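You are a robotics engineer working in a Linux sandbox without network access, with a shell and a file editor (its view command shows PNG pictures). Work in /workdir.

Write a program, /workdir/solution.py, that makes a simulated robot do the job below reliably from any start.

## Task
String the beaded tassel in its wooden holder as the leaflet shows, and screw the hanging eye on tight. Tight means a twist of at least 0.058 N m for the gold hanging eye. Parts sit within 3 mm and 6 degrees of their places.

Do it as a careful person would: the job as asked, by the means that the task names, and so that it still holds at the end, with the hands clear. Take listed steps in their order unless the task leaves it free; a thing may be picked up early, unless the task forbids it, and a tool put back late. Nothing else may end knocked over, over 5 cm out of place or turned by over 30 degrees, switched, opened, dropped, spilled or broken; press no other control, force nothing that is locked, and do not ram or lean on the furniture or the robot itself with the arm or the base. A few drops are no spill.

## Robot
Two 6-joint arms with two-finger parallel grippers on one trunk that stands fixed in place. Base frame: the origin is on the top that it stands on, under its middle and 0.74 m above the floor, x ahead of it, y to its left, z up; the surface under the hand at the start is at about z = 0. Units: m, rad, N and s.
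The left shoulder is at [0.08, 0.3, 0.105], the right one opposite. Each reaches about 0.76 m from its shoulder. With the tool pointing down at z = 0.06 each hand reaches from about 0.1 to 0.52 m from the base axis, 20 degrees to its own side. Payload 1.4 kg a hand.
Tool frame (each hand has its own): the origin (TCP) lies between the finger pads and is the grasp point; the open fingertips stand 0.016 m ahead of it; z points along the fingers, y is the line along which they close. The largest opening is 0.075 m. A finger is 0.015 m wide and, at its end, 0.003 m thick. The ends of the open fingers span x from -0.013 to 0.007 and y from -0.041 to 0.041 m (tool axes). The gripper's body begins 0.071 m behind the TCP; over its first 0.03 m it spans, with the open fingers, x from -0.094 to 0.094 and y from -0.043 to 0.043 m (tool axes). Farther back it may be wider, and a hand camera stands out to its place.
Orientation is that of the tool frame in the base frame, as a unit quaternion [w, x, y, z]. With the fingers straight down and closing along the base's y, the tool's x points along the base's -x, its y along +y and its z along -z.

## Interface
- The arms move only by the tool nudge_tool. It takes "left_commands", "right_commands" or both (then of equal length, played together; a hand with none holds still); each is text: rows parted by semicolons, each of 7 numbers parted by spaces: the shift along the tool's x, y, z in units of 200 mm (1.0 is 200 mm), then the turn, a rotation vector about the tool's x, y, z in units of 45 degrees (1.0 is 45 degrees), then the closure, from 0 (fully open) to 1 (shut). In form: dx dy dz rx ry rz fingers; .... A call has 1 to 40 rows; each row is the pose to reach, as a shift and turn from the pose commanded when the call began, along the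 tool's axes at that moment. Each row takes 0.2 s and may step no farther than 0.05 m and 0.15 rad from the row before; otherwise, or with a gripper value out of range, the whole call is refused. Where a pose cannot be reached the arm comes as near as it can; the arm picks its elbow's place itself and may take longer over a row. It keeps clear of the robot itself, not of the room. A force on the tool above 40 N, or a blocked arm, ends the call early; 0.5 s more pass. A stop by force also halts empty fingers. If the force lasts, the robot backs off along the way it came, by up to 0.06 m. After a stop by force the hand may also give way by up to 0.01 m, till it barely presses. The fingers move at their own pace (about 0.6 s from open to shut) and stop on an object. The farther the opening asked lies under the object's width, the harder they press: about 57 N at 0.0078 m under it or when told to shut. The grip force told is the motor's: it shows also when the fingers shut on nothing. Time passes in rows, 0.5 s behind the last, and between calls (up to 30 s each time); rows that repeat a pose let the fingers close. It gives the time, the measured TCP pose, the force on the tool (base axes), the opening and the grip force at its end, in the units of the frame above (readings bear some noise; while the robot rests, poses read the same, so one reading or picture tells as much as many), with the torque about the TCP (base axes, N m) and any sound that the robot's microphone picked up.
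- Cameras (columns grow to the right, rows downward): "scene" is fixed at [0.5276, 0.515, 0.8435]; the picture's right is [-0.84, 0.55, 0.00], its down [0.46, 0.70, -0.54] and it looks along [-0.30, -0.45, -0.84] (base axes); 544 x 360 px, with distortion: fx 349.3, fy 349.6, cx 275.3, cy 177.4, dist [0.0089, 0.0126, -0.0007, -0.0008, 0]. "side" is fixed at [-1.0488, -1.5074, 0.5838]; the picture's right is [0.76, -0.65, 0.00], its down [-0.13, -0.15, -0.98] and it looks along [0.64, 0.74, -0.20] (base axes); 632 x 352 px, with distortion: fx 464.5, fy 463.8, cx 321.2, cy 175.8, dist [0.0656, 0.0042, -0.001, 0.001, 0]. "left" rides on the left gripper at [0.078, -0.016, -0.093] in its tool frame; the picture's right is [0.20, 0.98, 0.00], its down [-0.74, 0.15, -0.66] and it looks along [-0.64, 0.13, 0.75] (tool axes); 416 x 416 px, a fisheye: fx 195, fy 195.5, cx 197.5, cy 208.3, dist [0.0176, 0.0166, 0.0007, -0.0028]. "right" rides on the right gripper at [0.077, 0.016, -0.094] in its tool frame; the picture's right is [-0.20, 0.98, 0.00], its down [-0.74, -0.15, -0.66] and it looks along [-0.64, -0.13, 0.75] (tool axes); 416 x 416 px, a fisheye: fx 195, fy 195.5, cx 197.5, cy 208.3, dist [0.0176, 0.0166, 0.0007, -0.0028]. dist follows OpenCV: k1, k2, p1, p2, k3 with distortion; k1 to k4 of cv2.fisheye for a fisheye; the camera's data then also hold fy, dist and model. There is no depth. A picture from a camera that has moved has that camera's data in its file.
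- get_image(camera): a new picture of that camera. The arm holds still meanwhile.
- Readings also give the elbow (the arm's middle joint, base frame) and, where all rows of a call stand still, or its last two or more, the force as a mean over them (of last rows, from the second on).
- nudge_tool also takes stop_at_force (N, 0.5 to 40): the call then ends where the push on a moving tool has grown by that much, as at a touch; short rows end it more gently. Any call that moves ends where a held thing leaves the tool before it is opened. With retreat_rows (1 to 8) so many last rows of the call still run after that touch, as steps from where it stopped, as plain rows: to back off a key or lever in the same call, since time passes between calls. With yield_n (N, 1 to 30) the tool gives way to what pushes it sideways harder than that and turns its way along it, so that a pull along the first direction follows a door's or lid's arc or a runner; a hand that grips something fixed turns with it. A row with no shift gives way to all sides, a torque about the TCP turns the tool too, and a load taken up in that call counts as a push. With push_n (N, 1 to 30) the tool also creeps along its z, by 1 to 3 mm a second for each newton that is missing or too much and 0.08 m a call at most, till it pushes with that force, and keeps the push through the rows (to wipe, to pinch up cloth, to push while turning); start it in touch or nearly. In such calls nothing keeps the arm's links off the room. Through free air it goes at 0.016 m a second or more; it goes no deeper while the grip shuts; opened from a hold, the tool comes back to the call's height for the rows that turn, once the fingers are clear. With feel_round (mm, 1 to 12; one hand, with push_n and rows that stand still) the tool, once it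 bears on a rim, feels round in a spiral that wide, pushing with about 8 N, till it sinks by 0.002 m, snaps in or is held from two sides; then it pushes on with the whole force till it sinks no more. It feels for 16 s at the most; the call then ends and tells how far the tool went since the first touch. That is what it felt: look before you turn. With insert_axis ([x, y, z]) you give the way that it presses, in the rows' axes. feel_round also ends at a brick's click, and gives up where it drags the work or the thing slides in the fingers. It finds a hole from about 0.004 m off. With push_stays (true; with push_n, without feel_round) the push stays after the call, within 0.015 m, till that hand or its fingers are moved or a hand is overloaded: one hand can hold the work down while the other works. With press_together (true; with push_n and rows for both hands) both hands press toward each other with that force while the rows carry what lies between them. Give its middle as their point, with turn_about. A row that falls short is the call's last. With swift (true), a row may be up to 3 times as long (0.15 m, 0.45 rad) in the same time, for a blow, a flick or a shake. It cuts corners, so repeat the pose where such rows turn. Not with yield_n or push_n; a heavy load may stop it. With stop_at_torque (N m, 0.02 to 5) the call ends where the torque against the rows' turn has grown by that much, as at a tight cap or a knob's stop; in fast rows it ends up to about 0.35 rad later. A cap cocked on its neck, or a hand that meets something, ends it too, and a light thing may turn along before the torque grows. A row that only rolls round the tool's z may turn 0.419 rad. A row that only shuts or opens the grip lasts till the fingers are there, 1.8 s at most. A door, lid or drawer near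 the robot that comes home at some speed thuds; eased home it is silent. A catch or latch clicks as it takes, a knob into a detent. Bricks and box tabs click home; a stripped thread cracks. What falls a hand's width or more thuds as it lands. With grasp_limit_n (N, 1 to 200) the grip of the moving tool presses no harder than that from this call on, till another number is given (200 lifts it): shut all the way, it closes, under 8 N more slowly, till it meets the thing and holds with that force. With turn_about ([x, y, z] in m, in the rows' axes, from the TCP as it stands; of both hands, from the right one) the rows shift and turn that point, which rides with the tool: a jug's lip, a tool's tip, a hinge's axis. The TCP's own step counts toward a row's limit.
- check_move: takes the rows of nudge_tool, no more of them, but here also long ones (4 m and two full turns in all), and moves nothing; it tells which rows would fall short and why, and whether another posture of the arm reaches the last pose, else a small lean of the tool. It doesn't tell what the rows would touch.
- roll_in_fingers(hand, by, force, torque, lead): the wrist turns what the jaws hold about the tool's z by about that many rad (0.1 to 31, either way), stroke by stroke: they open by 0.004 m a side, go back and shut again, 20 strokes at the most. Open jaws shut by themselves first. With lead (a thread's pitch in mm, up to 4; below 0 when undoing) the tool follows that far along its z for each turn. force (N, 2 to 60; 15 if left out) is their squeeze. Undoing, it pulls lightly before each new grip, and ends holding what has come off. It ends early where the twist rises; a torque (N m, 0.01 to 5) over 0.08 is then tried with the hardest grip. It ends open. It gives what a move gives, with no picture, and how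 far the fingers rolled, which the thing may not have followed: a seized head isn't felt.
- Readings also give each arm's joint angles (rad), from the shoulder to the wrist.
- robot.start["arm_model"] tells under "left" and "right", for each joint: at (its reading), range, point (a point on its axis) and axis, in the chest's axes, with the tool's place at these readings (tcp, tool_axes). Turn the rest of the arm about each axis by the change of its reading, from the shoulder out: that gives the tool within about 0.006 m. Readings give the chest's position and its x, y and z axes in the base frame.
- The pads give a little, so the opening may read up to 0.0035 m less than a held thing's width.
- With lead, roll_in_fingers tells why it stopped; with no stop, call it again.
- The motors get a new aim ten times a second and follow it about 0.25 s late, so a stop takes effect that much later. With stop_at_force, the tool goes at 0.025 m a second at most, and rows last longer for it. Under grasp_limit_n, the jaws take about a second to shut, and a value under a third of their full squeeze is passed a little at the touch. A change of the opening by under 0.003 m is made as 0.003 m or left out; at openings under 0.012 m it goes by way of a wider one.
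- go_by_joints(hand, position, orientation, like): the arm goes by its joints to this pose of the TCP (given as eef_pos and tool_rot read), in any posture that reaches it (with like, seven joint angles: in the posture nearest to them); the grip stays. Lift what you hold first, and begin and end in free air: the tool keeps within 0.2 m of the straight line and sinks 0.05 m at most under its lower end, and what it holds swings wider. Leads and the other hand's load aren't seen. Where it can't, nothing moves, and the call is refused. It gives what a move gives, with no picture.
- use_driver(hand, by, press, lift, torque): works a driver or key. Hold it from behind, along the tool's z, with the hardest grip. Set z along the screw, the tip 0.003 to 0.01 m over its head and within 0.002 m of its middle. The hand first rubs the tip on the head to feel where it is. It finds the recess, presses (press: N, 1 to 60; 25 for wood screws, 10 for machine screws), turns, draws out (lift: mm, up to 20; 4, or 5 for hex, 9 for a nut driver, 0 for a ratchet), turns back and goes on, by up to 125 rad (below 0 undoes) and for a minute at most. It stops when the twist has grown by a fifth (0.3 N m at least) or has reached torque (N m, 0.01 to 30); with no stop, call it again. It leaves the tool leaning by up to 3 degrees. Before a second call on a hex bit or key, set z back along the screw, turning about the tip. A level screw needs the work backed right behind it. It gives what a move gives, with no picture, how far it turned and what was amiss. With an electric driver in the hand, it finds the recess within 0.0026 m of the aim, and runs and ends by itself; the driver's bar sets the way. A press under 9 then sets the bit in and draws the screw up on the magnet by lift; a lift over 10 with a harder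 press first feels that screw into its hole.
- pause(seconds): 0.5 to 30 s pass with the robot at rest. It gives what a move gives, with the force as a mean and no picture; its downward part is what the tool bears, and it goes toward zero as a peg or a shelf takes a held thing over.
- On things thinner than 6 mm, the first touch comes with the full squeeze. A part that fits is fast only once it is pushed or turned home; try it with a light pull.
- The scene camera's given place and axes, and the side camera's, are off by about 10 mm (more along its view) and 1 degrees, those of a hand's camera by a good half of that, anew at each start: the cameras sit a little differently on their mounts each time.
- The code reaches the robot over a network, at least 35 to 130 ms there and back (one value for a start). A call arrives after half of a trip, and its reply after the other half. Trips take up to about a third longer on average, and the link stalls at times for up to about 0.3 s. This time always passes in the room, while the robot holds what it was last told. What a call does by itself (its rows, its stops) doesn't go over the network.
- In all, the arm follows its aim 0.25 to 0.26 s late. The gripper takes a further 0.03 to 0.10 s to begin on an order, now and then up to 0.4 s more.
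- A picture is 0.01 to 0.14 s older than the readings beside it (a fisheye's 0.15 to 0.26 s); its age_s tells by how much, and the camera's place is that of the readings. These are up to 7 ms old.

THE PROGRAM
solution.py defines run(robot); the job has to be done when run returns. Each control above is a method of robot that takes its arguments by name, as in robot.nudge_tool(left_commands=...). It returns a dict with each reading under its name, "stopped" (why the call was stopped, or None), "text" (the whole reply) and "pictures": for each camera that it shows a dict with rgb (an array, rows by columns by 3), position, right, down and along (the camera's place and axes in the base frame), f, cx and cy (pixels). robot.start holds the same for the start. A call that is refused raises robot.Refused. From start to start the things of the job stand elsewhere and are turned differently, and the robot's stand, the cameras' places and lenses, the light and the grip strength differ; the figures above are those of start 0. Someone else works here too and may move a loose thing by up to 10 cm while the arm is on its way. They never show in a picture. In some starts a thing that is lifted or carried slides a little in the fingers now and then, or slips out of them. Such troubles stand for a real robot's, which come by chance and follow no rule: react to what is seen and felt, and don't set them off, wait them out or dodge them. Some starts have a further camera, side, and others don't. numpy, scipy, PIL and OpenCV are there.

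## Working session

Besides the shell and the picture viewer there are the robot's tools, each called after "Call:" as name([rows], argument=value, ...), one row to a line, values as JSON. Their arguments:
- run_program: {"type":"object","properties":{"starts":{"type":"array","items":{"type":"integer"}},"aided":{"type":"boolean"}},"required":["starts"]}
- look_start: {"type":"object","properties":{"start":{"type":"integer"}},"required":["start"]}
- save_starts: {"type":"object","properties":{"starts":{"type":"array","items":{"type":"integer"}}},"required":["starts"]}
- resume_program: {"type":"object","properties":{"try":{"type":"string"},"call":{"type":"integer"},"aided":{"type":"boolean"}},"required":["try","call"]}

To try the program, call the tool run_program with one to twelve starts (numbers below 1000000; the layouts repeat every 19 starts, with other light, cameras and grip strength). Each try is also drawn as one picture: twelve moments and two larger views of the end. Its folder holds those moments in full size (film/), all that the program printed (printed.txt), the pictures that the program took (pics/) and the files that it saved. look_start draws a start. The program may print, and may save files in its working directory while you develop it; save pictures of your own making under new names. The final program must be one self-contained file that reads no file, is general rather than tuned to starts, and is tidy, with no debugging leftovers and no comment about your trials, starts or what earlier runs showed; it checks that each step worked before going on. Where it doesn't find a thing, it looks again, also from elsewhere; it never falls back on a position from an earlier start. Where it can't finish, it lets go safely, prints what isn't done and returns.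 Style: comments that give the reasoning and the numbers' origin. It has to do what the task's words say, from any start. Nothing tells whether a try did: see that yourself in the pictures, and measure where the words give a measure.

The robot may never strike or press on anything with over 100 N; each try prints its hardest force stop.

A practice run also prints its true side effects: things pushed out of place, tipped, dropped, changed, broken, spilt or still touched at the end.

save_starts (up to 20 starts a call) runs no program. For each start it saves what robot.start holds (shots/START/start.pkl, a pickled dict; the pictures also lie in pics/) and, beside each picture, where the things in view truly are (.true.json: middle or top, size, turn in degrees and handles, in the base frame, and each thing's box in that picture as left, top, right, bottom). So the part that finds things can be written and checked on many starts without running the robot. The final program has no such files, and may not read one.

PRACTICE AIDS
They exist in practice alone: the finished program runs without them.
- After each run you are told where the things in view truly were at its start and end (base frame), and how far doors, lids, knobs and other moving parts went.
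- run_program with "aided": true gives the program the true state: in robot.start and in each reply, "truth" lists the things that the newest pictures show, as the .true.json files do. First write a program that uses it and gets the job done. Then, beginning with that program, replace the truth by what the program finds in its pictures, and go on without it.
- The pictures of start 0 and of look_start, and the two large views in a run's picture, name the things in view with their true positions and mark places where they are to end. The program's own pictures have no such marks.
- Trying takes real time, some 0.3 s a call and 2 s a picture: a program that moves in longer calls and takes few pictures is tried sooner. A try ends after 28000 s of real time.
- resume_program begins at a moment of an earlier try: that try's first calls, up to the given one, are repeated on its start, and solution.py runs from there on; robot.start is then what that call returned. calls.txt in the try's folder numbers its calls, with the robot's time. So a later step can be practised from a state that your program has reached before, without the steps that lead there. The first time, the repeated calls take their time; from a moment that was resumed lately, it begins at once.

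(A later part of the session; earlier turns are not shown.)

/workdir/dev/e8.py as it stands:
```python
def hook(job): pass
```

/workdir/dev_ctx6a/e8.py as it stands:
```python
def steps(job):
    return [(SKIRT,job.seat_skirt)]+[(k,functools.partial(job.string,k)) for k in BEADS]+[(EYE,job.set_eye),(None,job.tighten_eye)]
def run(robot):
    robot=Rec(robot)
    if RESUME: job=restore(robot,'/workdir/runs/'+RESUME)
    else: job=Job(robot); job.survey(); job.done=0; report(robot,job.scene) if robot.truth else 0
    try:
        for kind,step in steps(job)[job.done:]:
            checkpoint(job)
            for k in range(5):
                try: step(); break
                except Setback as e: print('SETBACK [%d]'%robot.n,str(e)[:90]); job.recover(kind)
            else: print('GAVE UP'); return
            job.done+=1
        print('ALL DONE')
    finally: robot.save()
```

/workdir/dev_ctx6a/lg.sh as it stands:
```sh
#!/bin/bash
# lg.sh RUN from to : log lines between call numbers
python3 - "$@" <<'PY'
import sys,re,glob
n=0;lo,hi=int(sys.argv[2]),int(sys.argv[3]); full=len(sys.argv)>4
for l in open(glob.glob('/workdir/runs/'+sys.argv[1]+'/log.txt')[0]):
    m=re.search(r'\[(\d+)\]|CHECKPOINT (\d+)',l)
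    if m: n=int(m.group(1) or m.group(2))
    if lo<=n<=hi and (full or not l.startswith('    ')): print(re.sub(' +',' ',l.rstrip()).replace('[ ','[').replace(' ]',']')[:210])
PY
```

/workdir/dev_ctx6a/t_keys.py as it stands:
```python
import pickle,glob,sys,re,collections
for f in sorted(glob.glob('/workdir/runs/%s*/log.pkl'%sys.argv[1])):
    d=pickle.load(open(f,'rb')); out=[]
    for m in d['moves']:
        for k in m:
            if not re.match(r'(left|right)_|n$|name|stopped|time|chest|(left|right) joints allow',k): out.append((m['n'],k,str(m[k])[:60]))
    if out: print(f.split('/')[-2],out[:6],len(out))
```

Call:
run_program(starts=[7,9,18,0,20,21,22,23,24,25,26,28], aided=true)

```text
start 7: the program ran to its end; ended at 918 s after 719 calls; force stops 0; side effects: none; picture: runs/042_start7/film.png
truly, at the start (base frame, m): red tassel skirt middle [0.23, -0.105, 0.099], turned -152.0 degrees; gold bell cap middle [0.315, -0.356, 0.008], turned -17.0 degrees; red cord mould middle [0.177, -0.232, 0.012], turned 102.0 degrees; gold spacer ring middle [0.08, -0.005, 0.005], turned 126.0 degrees; green bead middle [0.276, 0.205, 0.011], turned 73.0 degrees; gold spacer ring middle [0.155, -0.02, 0.005], turned -76.0 degrees; white bead middle [0.429, -0.096, 0.009], turned -9.0 degrees; black bead middle [0.482, 0.258, 0.008], turned 174.0 degrees; gold hanging eye middle [0.27, -0.217, 0.009], turned 93.0 degrees; beaded tassel leaflet middle [0.598, -0.037, 0.133], turned -91.0 degrees
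truly, at the end (base frame, m): red tassel skirt middle [0.268, 0.0, 0.107], turned -128.0 degrees; gold bell cap middle [0.268, 0.0, 0.094], turned 62.0 degrees; red cord mould middle [0.268, 0.001, 0.114], turned 136.0 degrees; gold spacer ring middle [0.269, 0.0, 0.16], turned -109.0 degrees; green bead middle [0.269, 0.0, 0.145], turned 69.0 degrees; gold spacer ring middle [0.268, 0.0, 0.13], turned -82.0 degrees; white bead middle [0.269, 0.0, 0.174], turned 27.0 degrees; black bead middle [0.269, 0.0, 0.19], turned 127.0 degrees; gold hanging eye middle [0.268, 0.0, 0.214], turned 94.0 degrees
The tassel is strung and its eye is tight.

start 9: the program ran to its end; ended at 990 s after 769 calls; force stops 0; side effects: none; picture: runs/042_start9/film.png
truly, at the start (base frame, m): red tassel skirt middle [0.336, 0.253, 0.099], turned 128.0 degrees; gold bell cap middle [0.423, -0.055, 0.008], turned -23.0 degrees; red cord mould middle [0.121, -0.052, 0.012], turned 97.0 degrees; gold spacer ring middle [0.335, -0.007, 0.005], turned -27.0 degrees; green bead middle [0.348, -0.176, 0.011], turned 125.0 degrees; gold spacer ring middle [0.279, 0.138, 0.005], turned -160.0 degrees; white bead middle [0.342, -0.238, 0.009], turned 113.0 degrees; black bead middle [0.207, 0.02, 0.008], turned 28.0 degrees; gold hanging eye middle [0.291, -0.244, 0.009], turned -55.0 degrees; beaded tassel leaflet middle [0.58, -0.117, 0.133], turned -85.0 degrees
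truly, at the end (base frame, m): red tassel skirt middle [0.267, -0.1, 0.107], turned 58.0 degrees; gold bell cap middle [0.268, -0.1, 0.094], turned -42.0 degrees; red cord mould middle [0.268, -0.1, 0.114], turned 54.0 degrees; gold spacer ring middle [0.267, -0.1, 0.13], turned -28.0 degrees; green bead middle [0.267, -0.1, 0.145], turned 137.0 degrees; gold spacer ring middle [0.268, -0.1, 0.16], turned 171.0 degrees; white bead middle [0.267, -0.1, 0.174], turned 131.0 degrees; black bead middle [0.267, -0.1, 0.19], turned 0.0 degrees; gold hanging eye middle [0.267, -0.1, 0.214], turned -38.0 degrees; beaded tassel leaflet middle [0.58, -0.117, 0.133], turned -85.0 degrees
The tassel is strung and its eye is tight.

start 18: the program ran to its end; ended at 928 s after 709 calls; force stops 0; side effects: none; picture: runs/042_start18/film.png
truly, at the start (base frame, m): red tassel skirt middle [0.196, 0.058, 0.099], turned 40.0 degrees; gold bell cap middle [0.403, 0.172, 0.008], turned -121.0 degrees; red cord mould middle [0.204, 0.126, 0.012], turned -99.0 degrees; gold spacer ring middle [0.341, -0.108, 0.005], turned -110.0 degrees; green bead middle [0.146, 0.227, 0.011], turned -124.0 degrees; gold spacer ring middle [0.376, 0.275, 0.005], turned -113.0 degrees; white bead middle [0.367, -0.236, 0.009], turned -154.0 degrees; black bead middle [0.422, 0.042, 0.008], turned -1.0 degrees; gold hanging eye middle [0.194, -0.078, 0.009], turned 67.0 degrees; beaded tassel leaflet middle [0.574, -0.065, 0.133], turned -84.0 degrees
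truly, at the end (base frame, m): red tassel skirt middle [0.318, 0.05, 0.107], turned 49.0 degrees; gold bell cap middle [0.318, 0.05, 0.094], turned -146.0 degrees; red cord mould middle [0.318, 0.05, 0.114], turned -99.0 degrees; gold spacer ring middle [0.318, 0.051, 0.16], turned -91.0 degrees; green bead middle [0.318, 0.051, 0.145], turned -139.0 degrees; gold spacer ring middle [0.318, 0.051, 0.13], turned -162.0 degrees; white bead middle [0.318, 0.05, 0.174], turned -124.0 degrees; black bead middle [0.318, 0.05, 0.19], turned 17.0 degrees; gold hanging eye middle [0.318, 0.05, 0.214], turned -38.0 degrees; beaded tassel leaflet middle [0.574, -0.065, 0.133], turned -84.0 degrees
The tassel is strung and its eye is tight.

start 0: the program ran to its end; ended at 872 s after 637 calls; force stops 0; side effects: none; picture: runs/042_start0/film.png
truly, at the start (base frame, m): red tassel skirt middle [0.459, 0.392, 0.099], turned 91.0 degrees; gold bell cap middle [0.211, -0.203, 0.008], turned -31.0 degrees; red cord mould middle [0.362, -0.237, 0.012], turned 18.0 degrees; gold spacer ring middle [0.289, -0.17, 0.005], turned 154.0 degrees; green bead middle [0.315, -0.117, 0.011], turned 65.0 degrees; gold spacer ring middle [0.381, 0.145, 0.005], turned -40.0 degrees; white bead middle [0.269, 0.218, 0.009], turned -179.0 degrees; black bead middle [0.388, 0.2, 0.008], turned 169.0 degrees; gold hanging eye middle [0.21, 0.034, 0.009], turned 117.0 degrees; beaded tassel leaflet middle [0.624, 0.159, 0.133], turned -92.0 degrees
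truly, at the end (base frame, m): red tassel skirt middle [0.316, 0.05, 0.107], turned 47.0 degrees; gold bell cap middle [0.316, 0.049, 0.094], turned 6.0 degrees; red cord mould middle [0.317, 0.049, 0.114], turned 62.0 degrees; green bead middle [0.317, 0.05, 0.145], turned 91.0 degrees; gold spacer ring middle [0.317, 0.05, 0.16], turned -54.0 degrees; white bead middle [0.317, 0.05, 0.174], turned 168.0 degrees; black bead middle [0.316, 0.049, 0.19], turned 155.0 degrees; gold hanging eye middle [0.316, 0.05, 0.214], turned 93.0 degrees; beaded tassel leaflet middle [0.624, 0.159, 0.133], turned -92.0 degrees
The tassel is strung and its eye is tight.

start 20: the program ran to its end; ended at 952 s after 733 calls; force stops 0; side effects: none; picture: runs/042_start20/film.png
truly, at the start (base frame, m): red tassel skirt middle [0.204, 0.149, 0.099], turned 77.0 degrees; gold bell cap middle [0.464, 0.253, 0.008], turned -82.0 degrees; red cord mould middle [0.218, -0.098, 0.012], turned 6.0 degrees; gold spacer ring middle [0.31, 0.288, 0.005], turned 31.0 degrees; green bead middle [0.396, 0.053, 0.011], turned -106.0 degrees; gold spacer ring middle [0.351, 0.47, 0.005], turned -4.0 degrees; white bead middle [0.305, -0.039, 0.009], turned -142.0 degrees; black bead middle [0.361, 0.337, 0.008], turned 24.0 degrees; gold hanging eye middle [0.369, -0.096, 0.009], turned 115.0 degrees; beaded tassel leaflet middle [0.621, 0.148, 0.133], turned -85.0 degrees
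truly, at the end (base frame, m): red tassel skirt middle [0.318, 0.15, 0.107], turned 91.0 degrees; gold bell cap middle [0.318, 0.15, 0.094], turned -94.0 degrees; red cord mould middle [0.319, 0.15, 0.114], turned 35.0 degrees; gold spacer ring middle [0.319, 0.15, 0.13], turned -3.0 degrees; green bead middle [0.319, 0.15, 0.145], turned -102.0 degrees; gold spacer ring middle [0.319, 0.15, 0.16], turned -62.0 degrees; white bead middle [0.318, 0.15, 0.174], turned -95.0 degrees; black bead middle [0.318, 0.149, 0.19], turned -69.0 degrees; gold hanging eye middle [0.318, 0.15, 0.214], turned 87.0 degrees; beaded tassel leaflet middle [0.621, 0.148, 0.133], turned -85.0 degrees
The tassel is strung and its eye is tight.

start 21: the program ran to its end; ended at 919 s after 727 calls; force stops 0; side effects: none; picture: runs/042_start21/film.png
truly, at the start (base frame, m): red tassel skirt middle [0.184, -0.166, 0.099], turned -102.0 degrees; gold bell cap middle [0.36, 0.017, 0.008], turned -75.0 degrees; red cord mould middle [0.355, -0.077, 0.012], turned -47.0 degrees; gold spacer ring middle [0.167, -0.007, 0.005], turned -70.0 degrees; green bead middle [0.196, 0.201, 0.011], turned 154.0 degrees; gold spacer ring middle [0.335, 0.122, 0.005], turned 23.0 degrees; white bead middle [0.342, -0.143, 0.009], turned 173.0 degrees; black bead middle [0.419, 0.229, 0.008], turned 168.0 degrees; gold hanging eye middle [0.165, -0.075, 0.009], turned 6.0 degrees; beaded tassel leaflet middle [0.528, -0.027, 0.133], turned -93.0 degrees
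truly, at the end (base frame, m): red tassel skirt middle [0.267, 0.0, 0.107], turned -88.0 degrees; gold bell cap middle [0.268, 0.0, 0.094], turned -61.0 degrees; red cord mould middle [0.267, 0.0, 0.114], turned 24.0 degrees; gold spacer ring middle [0.267, 0.0, 0.16], turned -87.0 degrees; green bead middle [0.266, 0.0, 0.145], turned 133.0 degrees; gold spacer ring middle [0.267, 0.0, 0.13], turned 9.0 degrees; white bead middle [0.266, 0.0, 0.174], turned -154.0 degrees; black bead middle [0.267, 0.0, 0.19], turned 127.0 degrees; gold hanging eye middle [0.267, 0.0, 0.214], turned -40.0 degrees; beaded tassel leaflet middle [0.528, -0.027, 0.133], turned -93.0 degrees
The tassel is strung and its eye is tight.

start 22: the program ran to its end; ended at 987 s after 790 calls; force stops 0; side effects: none; picture: runs/042_start22/film.png
truly, at the start (base frame, m): red tassel skirt middle [0.234, 0.039, 0.099], turned -72.0 degrees; gold bell cap middle [0.318, 0.077, 0.008], turned -23.0 degrees; red cord mould middle [0.467, 0.021, 0.012], turned 167.0 degrees; gold spacer ring middle [0.363, -0.305, 0.005], turned 135.0 degrees; green bead middle [0.291, -0.216, 0.011], turned 116.0 degrees; gold spacer ring middle [0.141, 0.104, 0.005], turned -139.0 degrees; white bead middle [0.248, -0.113, 0.009], turned 59.0 degrees; black bead middle [0.176, 0.16, 0.008], turned 9.0 degrees; gold hanging eye middle [0.403, -0.189, 0.009], turned -119.0 degrees; beaded tassel leaflet middle [0.648, -0.071, 0.133], turned -91.0 degrees
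truly, at the end (base frame, m): red tassel skirt middle [0.317, -0.049, 0.107], turned -97.0 degrees; gold bell cap middle [0.317, -0.05, 0.094], turned -42.0 degrees; red cord mould middle [0.317, -0.05, 0.114], turned 151.0 degrees; gold spacer ring middle [0.316, -0.05, 0.16], turned 173.0 degrees; green bead middle [0.316, -0.05, 0.145], turned 134.0 degrees; gold spacer ring middle [0.317, -0.05, 0.13], turned -179.0 degrees; white bead middle [0.317, -0.05, 0.174], turned 60.0 degrees; black bead middle [0.317, -0.05, 0.19], turned -31.0 degrees; gold hanging eye middle [0.317, -0.05, 0.214], turned -30.0 degrees
The tassel is strung and its eye is tight.

start 23: the program ran to its end; ended at 977 s after 724 calls; force stops 0; side effects: none; picture: runs/042_start23/film.png
truly, at the start (base frame, m): red tassel skirt middle [0.437, -0.162, 0.099], turned 138.0 degrees; gold bell cap middle [0.254, 0.146, 0.008], turned 66.0 degrees; red cord mould middle [0.15, -0.049, 0.012], turned 171.0 degrees; gold spacer ring middle [0.393, -0.301, 0.005], turned -31.0 degrees; green bead middle [0.313, 0.254, 0.011], turned 133.0 degrees; gold spacer ring middle [0.333, 0.17, 0.005], turned 31.0 degrees; white bead middle [0.366, -0.24, 0.009], turned -1.0 degrees; black bead middle [0.178, 0.258, 0.008], turned -153.0 degrees; gold hanging eye middle [0.398, -0.094, 0.009], turned -76.0 degrees; beaded tassel leaflet middle [0.646, -0.051, 0.133], turned -90.0 degrees
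truly, at the end (base frame, m): red tassel skirt middle [0.317, 0.0, 0.107], turned 174.0 degrees; gold bell cap middle [0.318, 0.0, 0.094], turned 68.0 degrees; red cord mould middle [0.317, 0.0, 0.114], turned 154.0 degrees; gold spacer ring middle [0.317, 0.0, 0.13], turned 32.0 degrees; green bead middle [0.318, 0.0, 0.145], turned 98.0 degrees; gold spacer ring middle [0.318, 0.0, 0.16], turned 17.0 degrees; white bead middle [0.317, 0.0, 0.174], turned 40.0 degrees; black bead middle [0.317, 0.0, 0.19], turned -180.0 degrees; gold hanging eye middle [0.318, 0.0, 0.214], turned -29.0 degrees
The tassel is strung and its eye is tight.

start 24: the program crashed; ended at 899 s after 653 calls; force stops 0; side effects: tassel eye is still touched; picture: runs/042_start24/film.png
truly, at the start (base frame, m): red tassel skirt middle [0.399, 0.217, 0.099], turned 129.0 degrees; gold bell cap middle [0.371, -0.137, 0.008], turned -166.0 degrees; red cord mould middle [0.093, -0.154, 0.012], turned -34.0 degrees; gold spacer ring middle [0.238, -0.272, 0.005], turned -168.0 degrees; green bead middle [0.249, -0.06, 0.011], turned 8.0 degrees; gold spacer ring middle [0.232, 0.112, 0.005], turned -47.0 degrees; white bead middle [0.24, -0.134, 0.009], turned -167.0 degrees; black bead middle [0.503, 0.339, 0.008], turned 63.0 degrees; gold hanging eye middle [0.414, 0.003, 0.009], turned 170.0 degrees; beaded tassel leaflet middle [0.603, 0.041, 0.133], turned -102.0 degrees
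truly, at the end (base frame, m): red tassel skirt middle [0.317, 0.05, 0.107], turned 133.0 degrees; gold bell cap middle [0.318, 0.05, 0.094], turned -140.0 degrees; red cord mould middle [0.318, 0.05, 0.114], turned 30.0 degrees; gold spacer ring middle [0.317, 0.05, 0.131], turned -97.0 degrees; green bead middle [0.318, 0.05, 0.146], turned 35.0 degrees; gold spacer ring middle [0.318, 0.05, 0.16], turned -22.0 degrees; white bead middle [0.318, 0.049, 0.174], turned -128.0 degrees; black bead middle [0.317, 0.049, 0.19], turned 22.0 degrees; gold hanging eye middle [0.317, 0.049, 0.214], turned 94.0 degrees; beaded tassel leaflet middle [0.603, 0.041, 0.133], turned -102.0 degrees
Traceback (most recent call last):
  File "solution.py", line 1811, in run
    job.assemble()
    ~~~~~~~~~~~~^^
  File "solution.py", line 1765, in assemble
    step()
    ~~~~^^
  File "solution.py", line 1715, in tighten_eye
    self.check_eye()
    ~~~~~~~~~~~~~~^^
  File "solution.py", line 1635, in check_eye
    if not self.inspect():
           ~~~~~~~~~~~~^^
  File "solution.py", line 1581, in inspect
    margins = self.margin(self.hands[0]) + self.margin(self.hands[1])
              ~~~~~~~~~~~^^^^^^^^^^^^^^^
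  File "solution.py", line 1572, in margin
    whole = view.fit(stack, self.tip, 5 * MM, 1.5 * DEG)
  File "solution.py", line 366, in fit
    total[:3], reaches = self.search(shape, guess, np.max(shift)), (5, 4, 3, 2, 2)
                         ~~~~~~~~~~~^^^^^^^^^^^^^^^^^^^^^^^^^^^^^
  File "solution.py", line 355, in search
    change = self.sample(self.image, pixels - 1.5 * normals) - self.sample(self.image, pixels + 1.5 * normals)
             ~~~~~~~~~~~^^^^^^^^^^^^^^^^^^^^^^^^^^^^^^^^^^^^
  File "solution.py", line 287, in sample
    values = cv2.remap(plane, grid, None, cv2.INTER_CUBIC, borderMode=cv2.BORDER_REPLICATE)
cv2.error: OpenCV(4.12.0) /io/opencv/modules/imgproc/src/imgwarp.cpp:1713: error: (-215:Assertion failed) dst.cols < SHRT_MAX && dst.rows < SHRT_MAX && src.cols < SHRT_MAX && src.rows < SHRT_MAX in function 'remap'

start 25: the program ran to its end; ended at 1221 s after 914 calls; force stops 0; side effects: none; picture: runs/042_start25/film.png
truly, at the start (base frame, m): red tassel skirt middle [0.368, -0.008, 0.099], turned 8.0 degrees; gold bell cap middle [0.088, 0.069, 0.008], turned -179.0 degrees; red cord mould middle [0.326, -0.122, 0.012], turned 7.0 degrees; gold spacer ring middle [0.247, 0.178, 0.005], turned -180.0 degrees; green bead middle [0.401, 0.125, 0.011], turned 27.0 degrees; gold spacer ring middle [0.432, 0.438, 0.005], turned 158.0 degrees; white bead middle [0.484, -0.02, 0.009], turned 43.0 degrees; black bead middle [0.263, 0.073, 0.008], turned -79.0 degrees; gold hanging eye middle [0.178, -0.162, 0.009], turned 66.0 degrees; beaded tassel leaflet middle [0.582, 0.284, 0.133], turned -88.0 degrees
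truly, at the end (base frame, m): red tassel skirt middle [0.317, 0.15, 0.107], turned 45.0 degrees; gold bell cap middle [0.316, 0.15, 0.094], turned -151.0 degrees; red cord mould middle [0.317, 0.15, 0.114], turned 36.0 degrees; gold spacer ring middle [0.27, 0.151, 0.011], turned 150.0 degrees; green bead middle [0.316, 0.15, 0.146], turned 26.0 degrees; gold spacer ring middle [0.316, 0.15, 0.131], turned 124.0 degrees; white bead middle [0.484, -0.02, 0.009], turned 43.0 degrees; black bead middle [0.263, 0.073, 0.008], turned -79.0 degrees; gold hanging eye middle [0.178, -0.162, 0.009], turned 66.0 degrees; beaded tassel leaflet middle [0.582, 0.284, 0.133], turned -88.0 degrees
   [198] STOP stopped in row 7 (left hand): the held thing left the tool; the commanded pose is now the measured one
   [198] heard: thud
Setback: the gold spacer ring slipped out of the left hand
   [219] STOP stopped in row 7 (left hand): the held thing left the tool; the commanded pose is now the measured one
Setback: the gold spacer ring slipped out of the left hand
Setback: there is no way to the gold spacer ring
Setback: there is no way to the gold spacer ring
Setback: there is no way to the gold spacer ring
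Setback: there is no way to the gold spacer ring
Setback: there is no way to the gold spacer ring
Setback: there is no way to the gold spacer ring
Setback: there is no way to the gold spacer ring
Setback: there is no way to the gold spacer ring
Setback: there is no way to the gold spacer ring
Setback: there is no way to the gold spacer ring
Not done: stringing the gold spacer ring; stringing the white bead; stringing the black bead; setting the eye on; tightening the eye

start 26: the program ran to its end; ended at 957 s after 719 calls; force stops 0; side effects: none; picture: runs/042_start26/film.png
truly, at the start (base frame, m): red tassel skirt middle [0.23, -0.105, 0.099], turned -152.0 degrees; gold bell cap middle [0.315, -0.356, 0.008], turned -17.0 degrees; red cord mould middle [0.177, -0.232, 0.012], turned 102.0 degrees; gold spacer ring middle [0.08, -0.005, 0.005], turned 126.0 degrees; green bead middle [0.276, 0.205, 0.011], turned 73.0 degrees; gold spacer ring middle [0.155, -0.02, 0.005], turned -76.0 degrees; white bead middle [0.429, -0.096, 0.009], turned -9.0 degrees; black bead middle [0.482, 0.258, 0.008], turned 174.0 degrees; gold hanging eye middle [0.27, -0.217, 0.009], turned 93.0 degrees; beaded tassel leaflet middle [0.598, -0.037, 0.133], turned -91.0 degrees
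truly, at the end (base frame, m): red tassel skirt middle [0.267, 0.0, 0.107], turned -132.0 degrees; gold bell cap middle [0.267, -0.001, 0.094], turned 59.0 degrees; red cord mould middle [0.267, 0.0, 0.114], turned 126.0 degrees; gold spacer ring middle [0.267, 0.0, 0.13], turned -112.0 degrees; green bead middle [0.266, 0.0, 0.145], turned 67.0 degrees; gold spacer ring middle [0.266, 0.001, 0.16], turned -92.0 degrees; white bead middle [0.266, 0.0, 0.174], turned 23.0 degrees; black bead middle [0.266, 0.0, 0.19], turned 136.0 degrees; gold hanging eye middle [0.266, 0.0, 0.214], turned 101.0 degrees
The tassel is strung and its eye is tight.

start 28: the program ran to its end; ended at 960 s after 741 calls; force stops 0; side effects: none; picture: runs/042_start28/film.png
truly, at the start (base frame, m): red tassel skirt middle [0.336, 0.253, 0.099], turned 128.0 degrees; gold bell cap middle [0.423, -0.055, 0.008], turned -23.0 degrees; red cord mould middle [0.121, -0.052, 0.012], turned 97.0 degrees; gold spacer ring middle [0.335, -0.007, 0.005], turned -27.0 degrees; green bead middle [0.348, -0.176, 0.011], turned 125.0 degrees; gold spacer ring middle [0.279, 0.138, 0.005], turned -160.0 degrees; white bead middle [0.342, -0.238, 0.009], turned 113.0 degrees; black bead middle [0.207, 0.02, 0.008], turned 28.0 degrees; gold hanging eye middle [0.291, -0.244, 0.009], turned -55.0 degrees; beaded tassel leaflet middle [0.58, -0.117, 0.133], turned -85.0 degrees
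truly, at the end (base frame, m): red tassel skirt middle [0.267, -0.1, 0.107], turned 87.0 degrees; gold bell cap middle [0.267, -0.1, 0.094], turned -36.0 degrees; red cord mould middle [0.267, -0.1, 0.114], turned 68.0 degrees; gold spacer ring middle [0.267, -0.1, 0.13], turned -31.0 degrees; green bead middle [0.267, -0.1, 0.145], turned 154.0 degrees; gold spacer ring middle [0.267, -0.1, 0.16], turned -169.0 degrees; white bead middle [0.267, -0.1, 0.174], turned 155.0 degrees; black bead middle [0.268, -0.1, 0.19], turned 24.0 degrees; gold hanging eye middle [0.267, -0.1, 0.214], turned -25.0 degrees; beaded tassel leaflet middle [0.58, -0.117, 0.133], turned -85.0 degrees
The tassel is strung and its eye is tight.
```

```bash
cd /workdir/dev; ./lg.sh 042_start25 170 2000 | cut -c1-170 | grep -v "inspect\| way \|watcher" | head -70; python3 t_keys.py 042
```

```text
 inserted [0.15 -0.18 0.4] [1.6 -0.4 2.3] [-0.02 -0.1 12.26]
CHECKPOINT 177 t=231
gold spacer ring left cost 0.28 heading -30 lean 30 [246.79 181.89 4.5]
 seen-map [0.15 0.21 0.] miss [0.56 0.17 0.06] [0.3 -0.6 3.] gap 22.3
 load [195] 0.89/0.60 [0.14 0.39 0.16] gap 0.0 TRUE [0.248, 0.18, 0.05] tilt 0 yaw 180.0 expected [248.67 184.09 50.48]
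 [198] STOP stopped in row 7 (left hand): the held thing left the tool; the commanded pose is now the measured one
 [198] heard: thud
Setback: the gold spacer ring slipped out of the left hand
 at [199]
gold spacer ring left cost 0.11 heading 20 lean 25 [429.76 444.32 4.5]
 seen-map [-0.14 -0.79 0.] miss [0.34 0.52 0.03] [0.4 0.7 1.4] gap 22.9
 load [216] 1.00/0.63 [-0.64 -0.29 -0.91] gap 0.0 TRUE [0.429, 0.439, 0.048] tilt 1 yaw 159.0 expected [428.6 442.36 47.83]
 [219] STOP stopped in row 7 (left hand): the held thing left the tool; the commanded pose is now the measured one
Setback: the gold spacer ring slipped out of the left hand
 at [220]
gold spacer ring left cost 0.63 heading 120 lean -15 [437.6 381.02 11.65] lying ?
 examined upright 0.8426979217039069 TRUE [0.446, 0.379, 0.005] tilt 0 yaw 173.0
gold spacer ring left cost 0.19 heading 10 lean 25 [444.07 382.82 4.5]
 seen-map [0.49 -0.51 0.] miss [-0.3 -0.05 0.21] [1.8 -0.2 0.] gap 21.7
 load [243] 1.00/0.57 [-0.14 -0.35 -0.42] gap -0.3 TRUE [0.447, 0.377, 0.049] tilt 0 yaw 166.0 expected [445.93 381.59 49.3]
 load [247] 1.00/0.56 [0.6 -0.84 -1.24] gap -0.3 TRUE [0.319, 0.151, 0.224] tilt 1 yaw 127.0 expected [319.66 155.65 225.38]
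 inserted [-0.33 0.12 0.65] [2.6 -1.2 1.7] [0.25 0.22 13.57]
CHECKPOINT 267 t=330
green bead right cost 0.64 heading 60 lean 45 [401.44 130.24 10.5]
 seen-map [0.08 -0.8 -0.] miss [-2.2 -0.08 -0.36] [-0.5 -0.1 0.] gap 26.7
 load [283] 0.94/0.70 [3.1 3.75 -2.47] gap 0.0 TRUE [0.403, 0.121, 0.041] tilt 2 yaw 30.0 expected [404.49 124.04 40.99]
 load [287] 0.94/0.70 [2.75 3.87 -2.3] gap 0.0 TRUE [0.322, 0.154, 0.216] tilt 1 yaw 30.0 expected [324.92 155.81 217.89]
 inserted [-1.89 0.99 6.95] [2.1 4.4 2.2] [-0.48 0.35 17.13]
CHECKPOINT 337 t=393
gold spacer ring left cost 2.21 heading -160 lean -10 [266.3 152.29 11.65] lying ?
 examined lying 60 0.698522585431945 TRUE [0.27, 0.151, 0.011] tilt 90 yaw 150.0
 at [346]
gold spacer ring left cost 5.02 heading 0 lean 40 [271.32 157.01 11.65] lying ?
 not seen 0.4767040269738622
gold spacer ring left cost 5.02 heading -20 lean 40 [271.26 154.64 11.65] lying ?
 not seen 0.24121225533867693
gold spacer ring left cost 4.94 heading -20 lean 40 [270.52 154.25 11.65] lying ?
 not seen 0.2784331014213067
gold spacer ring left cost 4.94 heading -20 lean 40 [270.02 155.13 11.65] lying ?
 not seen 0.25264388782523856
 at [434]
gold spacer ring left cost 4.95 heading -20 lean 40 [270.59 155.07 11.65] lying ?
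 not seen 0.31089231586466665
 at [464]
gold spacer ring left cost 4.93 heading -20 lean 40 [269.96 155.23 11.65] lying ?
 not seen 0.2937362383492311
 at [494]
gold spacer ring left cost 4.92 heading -20 lean 40 [270.3 154.68 11.65] lying ?
 not seen 0.3064167858770653
gold spacer ring left cost 4.92 heading -20 lean 40 [270.21 154.67 11.65] lying ?
 not seen 0.2893020438517858
gold spacer ring left cost 4.92 heading -20 lean 40 [270.29 154.57 11.65] lying ?
 not seen 0.2921230443661588
 at [576]
gold spacer ring left cost 4.91 heading -20 lean 40 [270.08 154.68 11.65] lying ?
 not seen 0.33726861007157927
gold spacer ring left cost 4.92 heading -20 lean 40 [269.85 155.09 11.65] lying ?
 not seen 0.22738140700658444
gold spacer ring left cost 4.93 heading -20 lean 40 [269.99 155.22 11.65] lying ?
 not seen 0.26609578496585506
gold spacer ring left cost 4.95 heading -20 lean 40 [270.49 155.22 11.65] lying ?
 not seen 0.278938819705381
 at [684]
gold spacer ring left cost 4.85 heading -20 lean 40 [269.04 155.22 11.65] lying ?
 not seen 0.24612262427391302
gold spacer ring left cost 4.90 heading -20 lean 40 [269.86 155.53 11.65] lying ?
 not seen 0.2696923170711486
 at [740]
gold spacer ring left cost 4.90 heading -20 lean 40 [270.01 155.18 11.65] lying ?
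 not seen 0.28353793534101385
042_start21 [(716, 'left hand out of reach, approached as far as the arm can', 'row 3 (row 3: joint 6 at its end (1 is at the shoulder); sho')] 1
042_start25 [(198, 'heard', 'thud')] 1
042_start26 [(708, 'right hand out of reach, approached as far as the arm can', 'row 4 (row 4: joint 6 at its end (1 is at the shoulder); sho')] 1
042_start7 [(708, 'left hand out of reach, approached as far as the arm can', 'row 5 (row 5: joint 6 at its end (1 is at the shoulder); sho')] 1
```

```bash
cd /workdir; ls dev; wc -l dev/p*.py
```

```text
base0.py
cam.py
dbg.py
dev.sh
dv.py
e1.py
e2.py
e3.py
e4.py
e5.py
e6.py
e7.py
e8.py
e9.py
ed.py
ex.py
kin.py
lg.sh
mk.sh
obs_005_start10.pkl
obs_005_start29.pkl
obs_005_start48.pkl
p1_geom.py
p2_view.py
p3_things.py
p4_hand.py
p5_scene.py
p6_plan.py
p7_job.py
shapefit.py
t_a.py
t_b.py
t_c.py
t_cal.py
t_col.py
t_d.py
t_e.py
t_f.py
t_fing.py
t_g.py
t_h.py
t_holder.py
t_i.py
t_insp.py
t_j.py
t_k.py
t_k2.py
t_keys.py
t_kin.py
t_kp.py
t_obs.py
t_pose.py
t_survey.py
t_x.py
vis0.py
  136 dev/p1_geom.py
  255 dev/p2_view.py
   75 dev/p3_things.py
  260 dev/p4_hand.py
  243 dev/p5_scene.py
  119 dev/p6_plan.py
  729 dev/p7_job.py
 1817 total
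```

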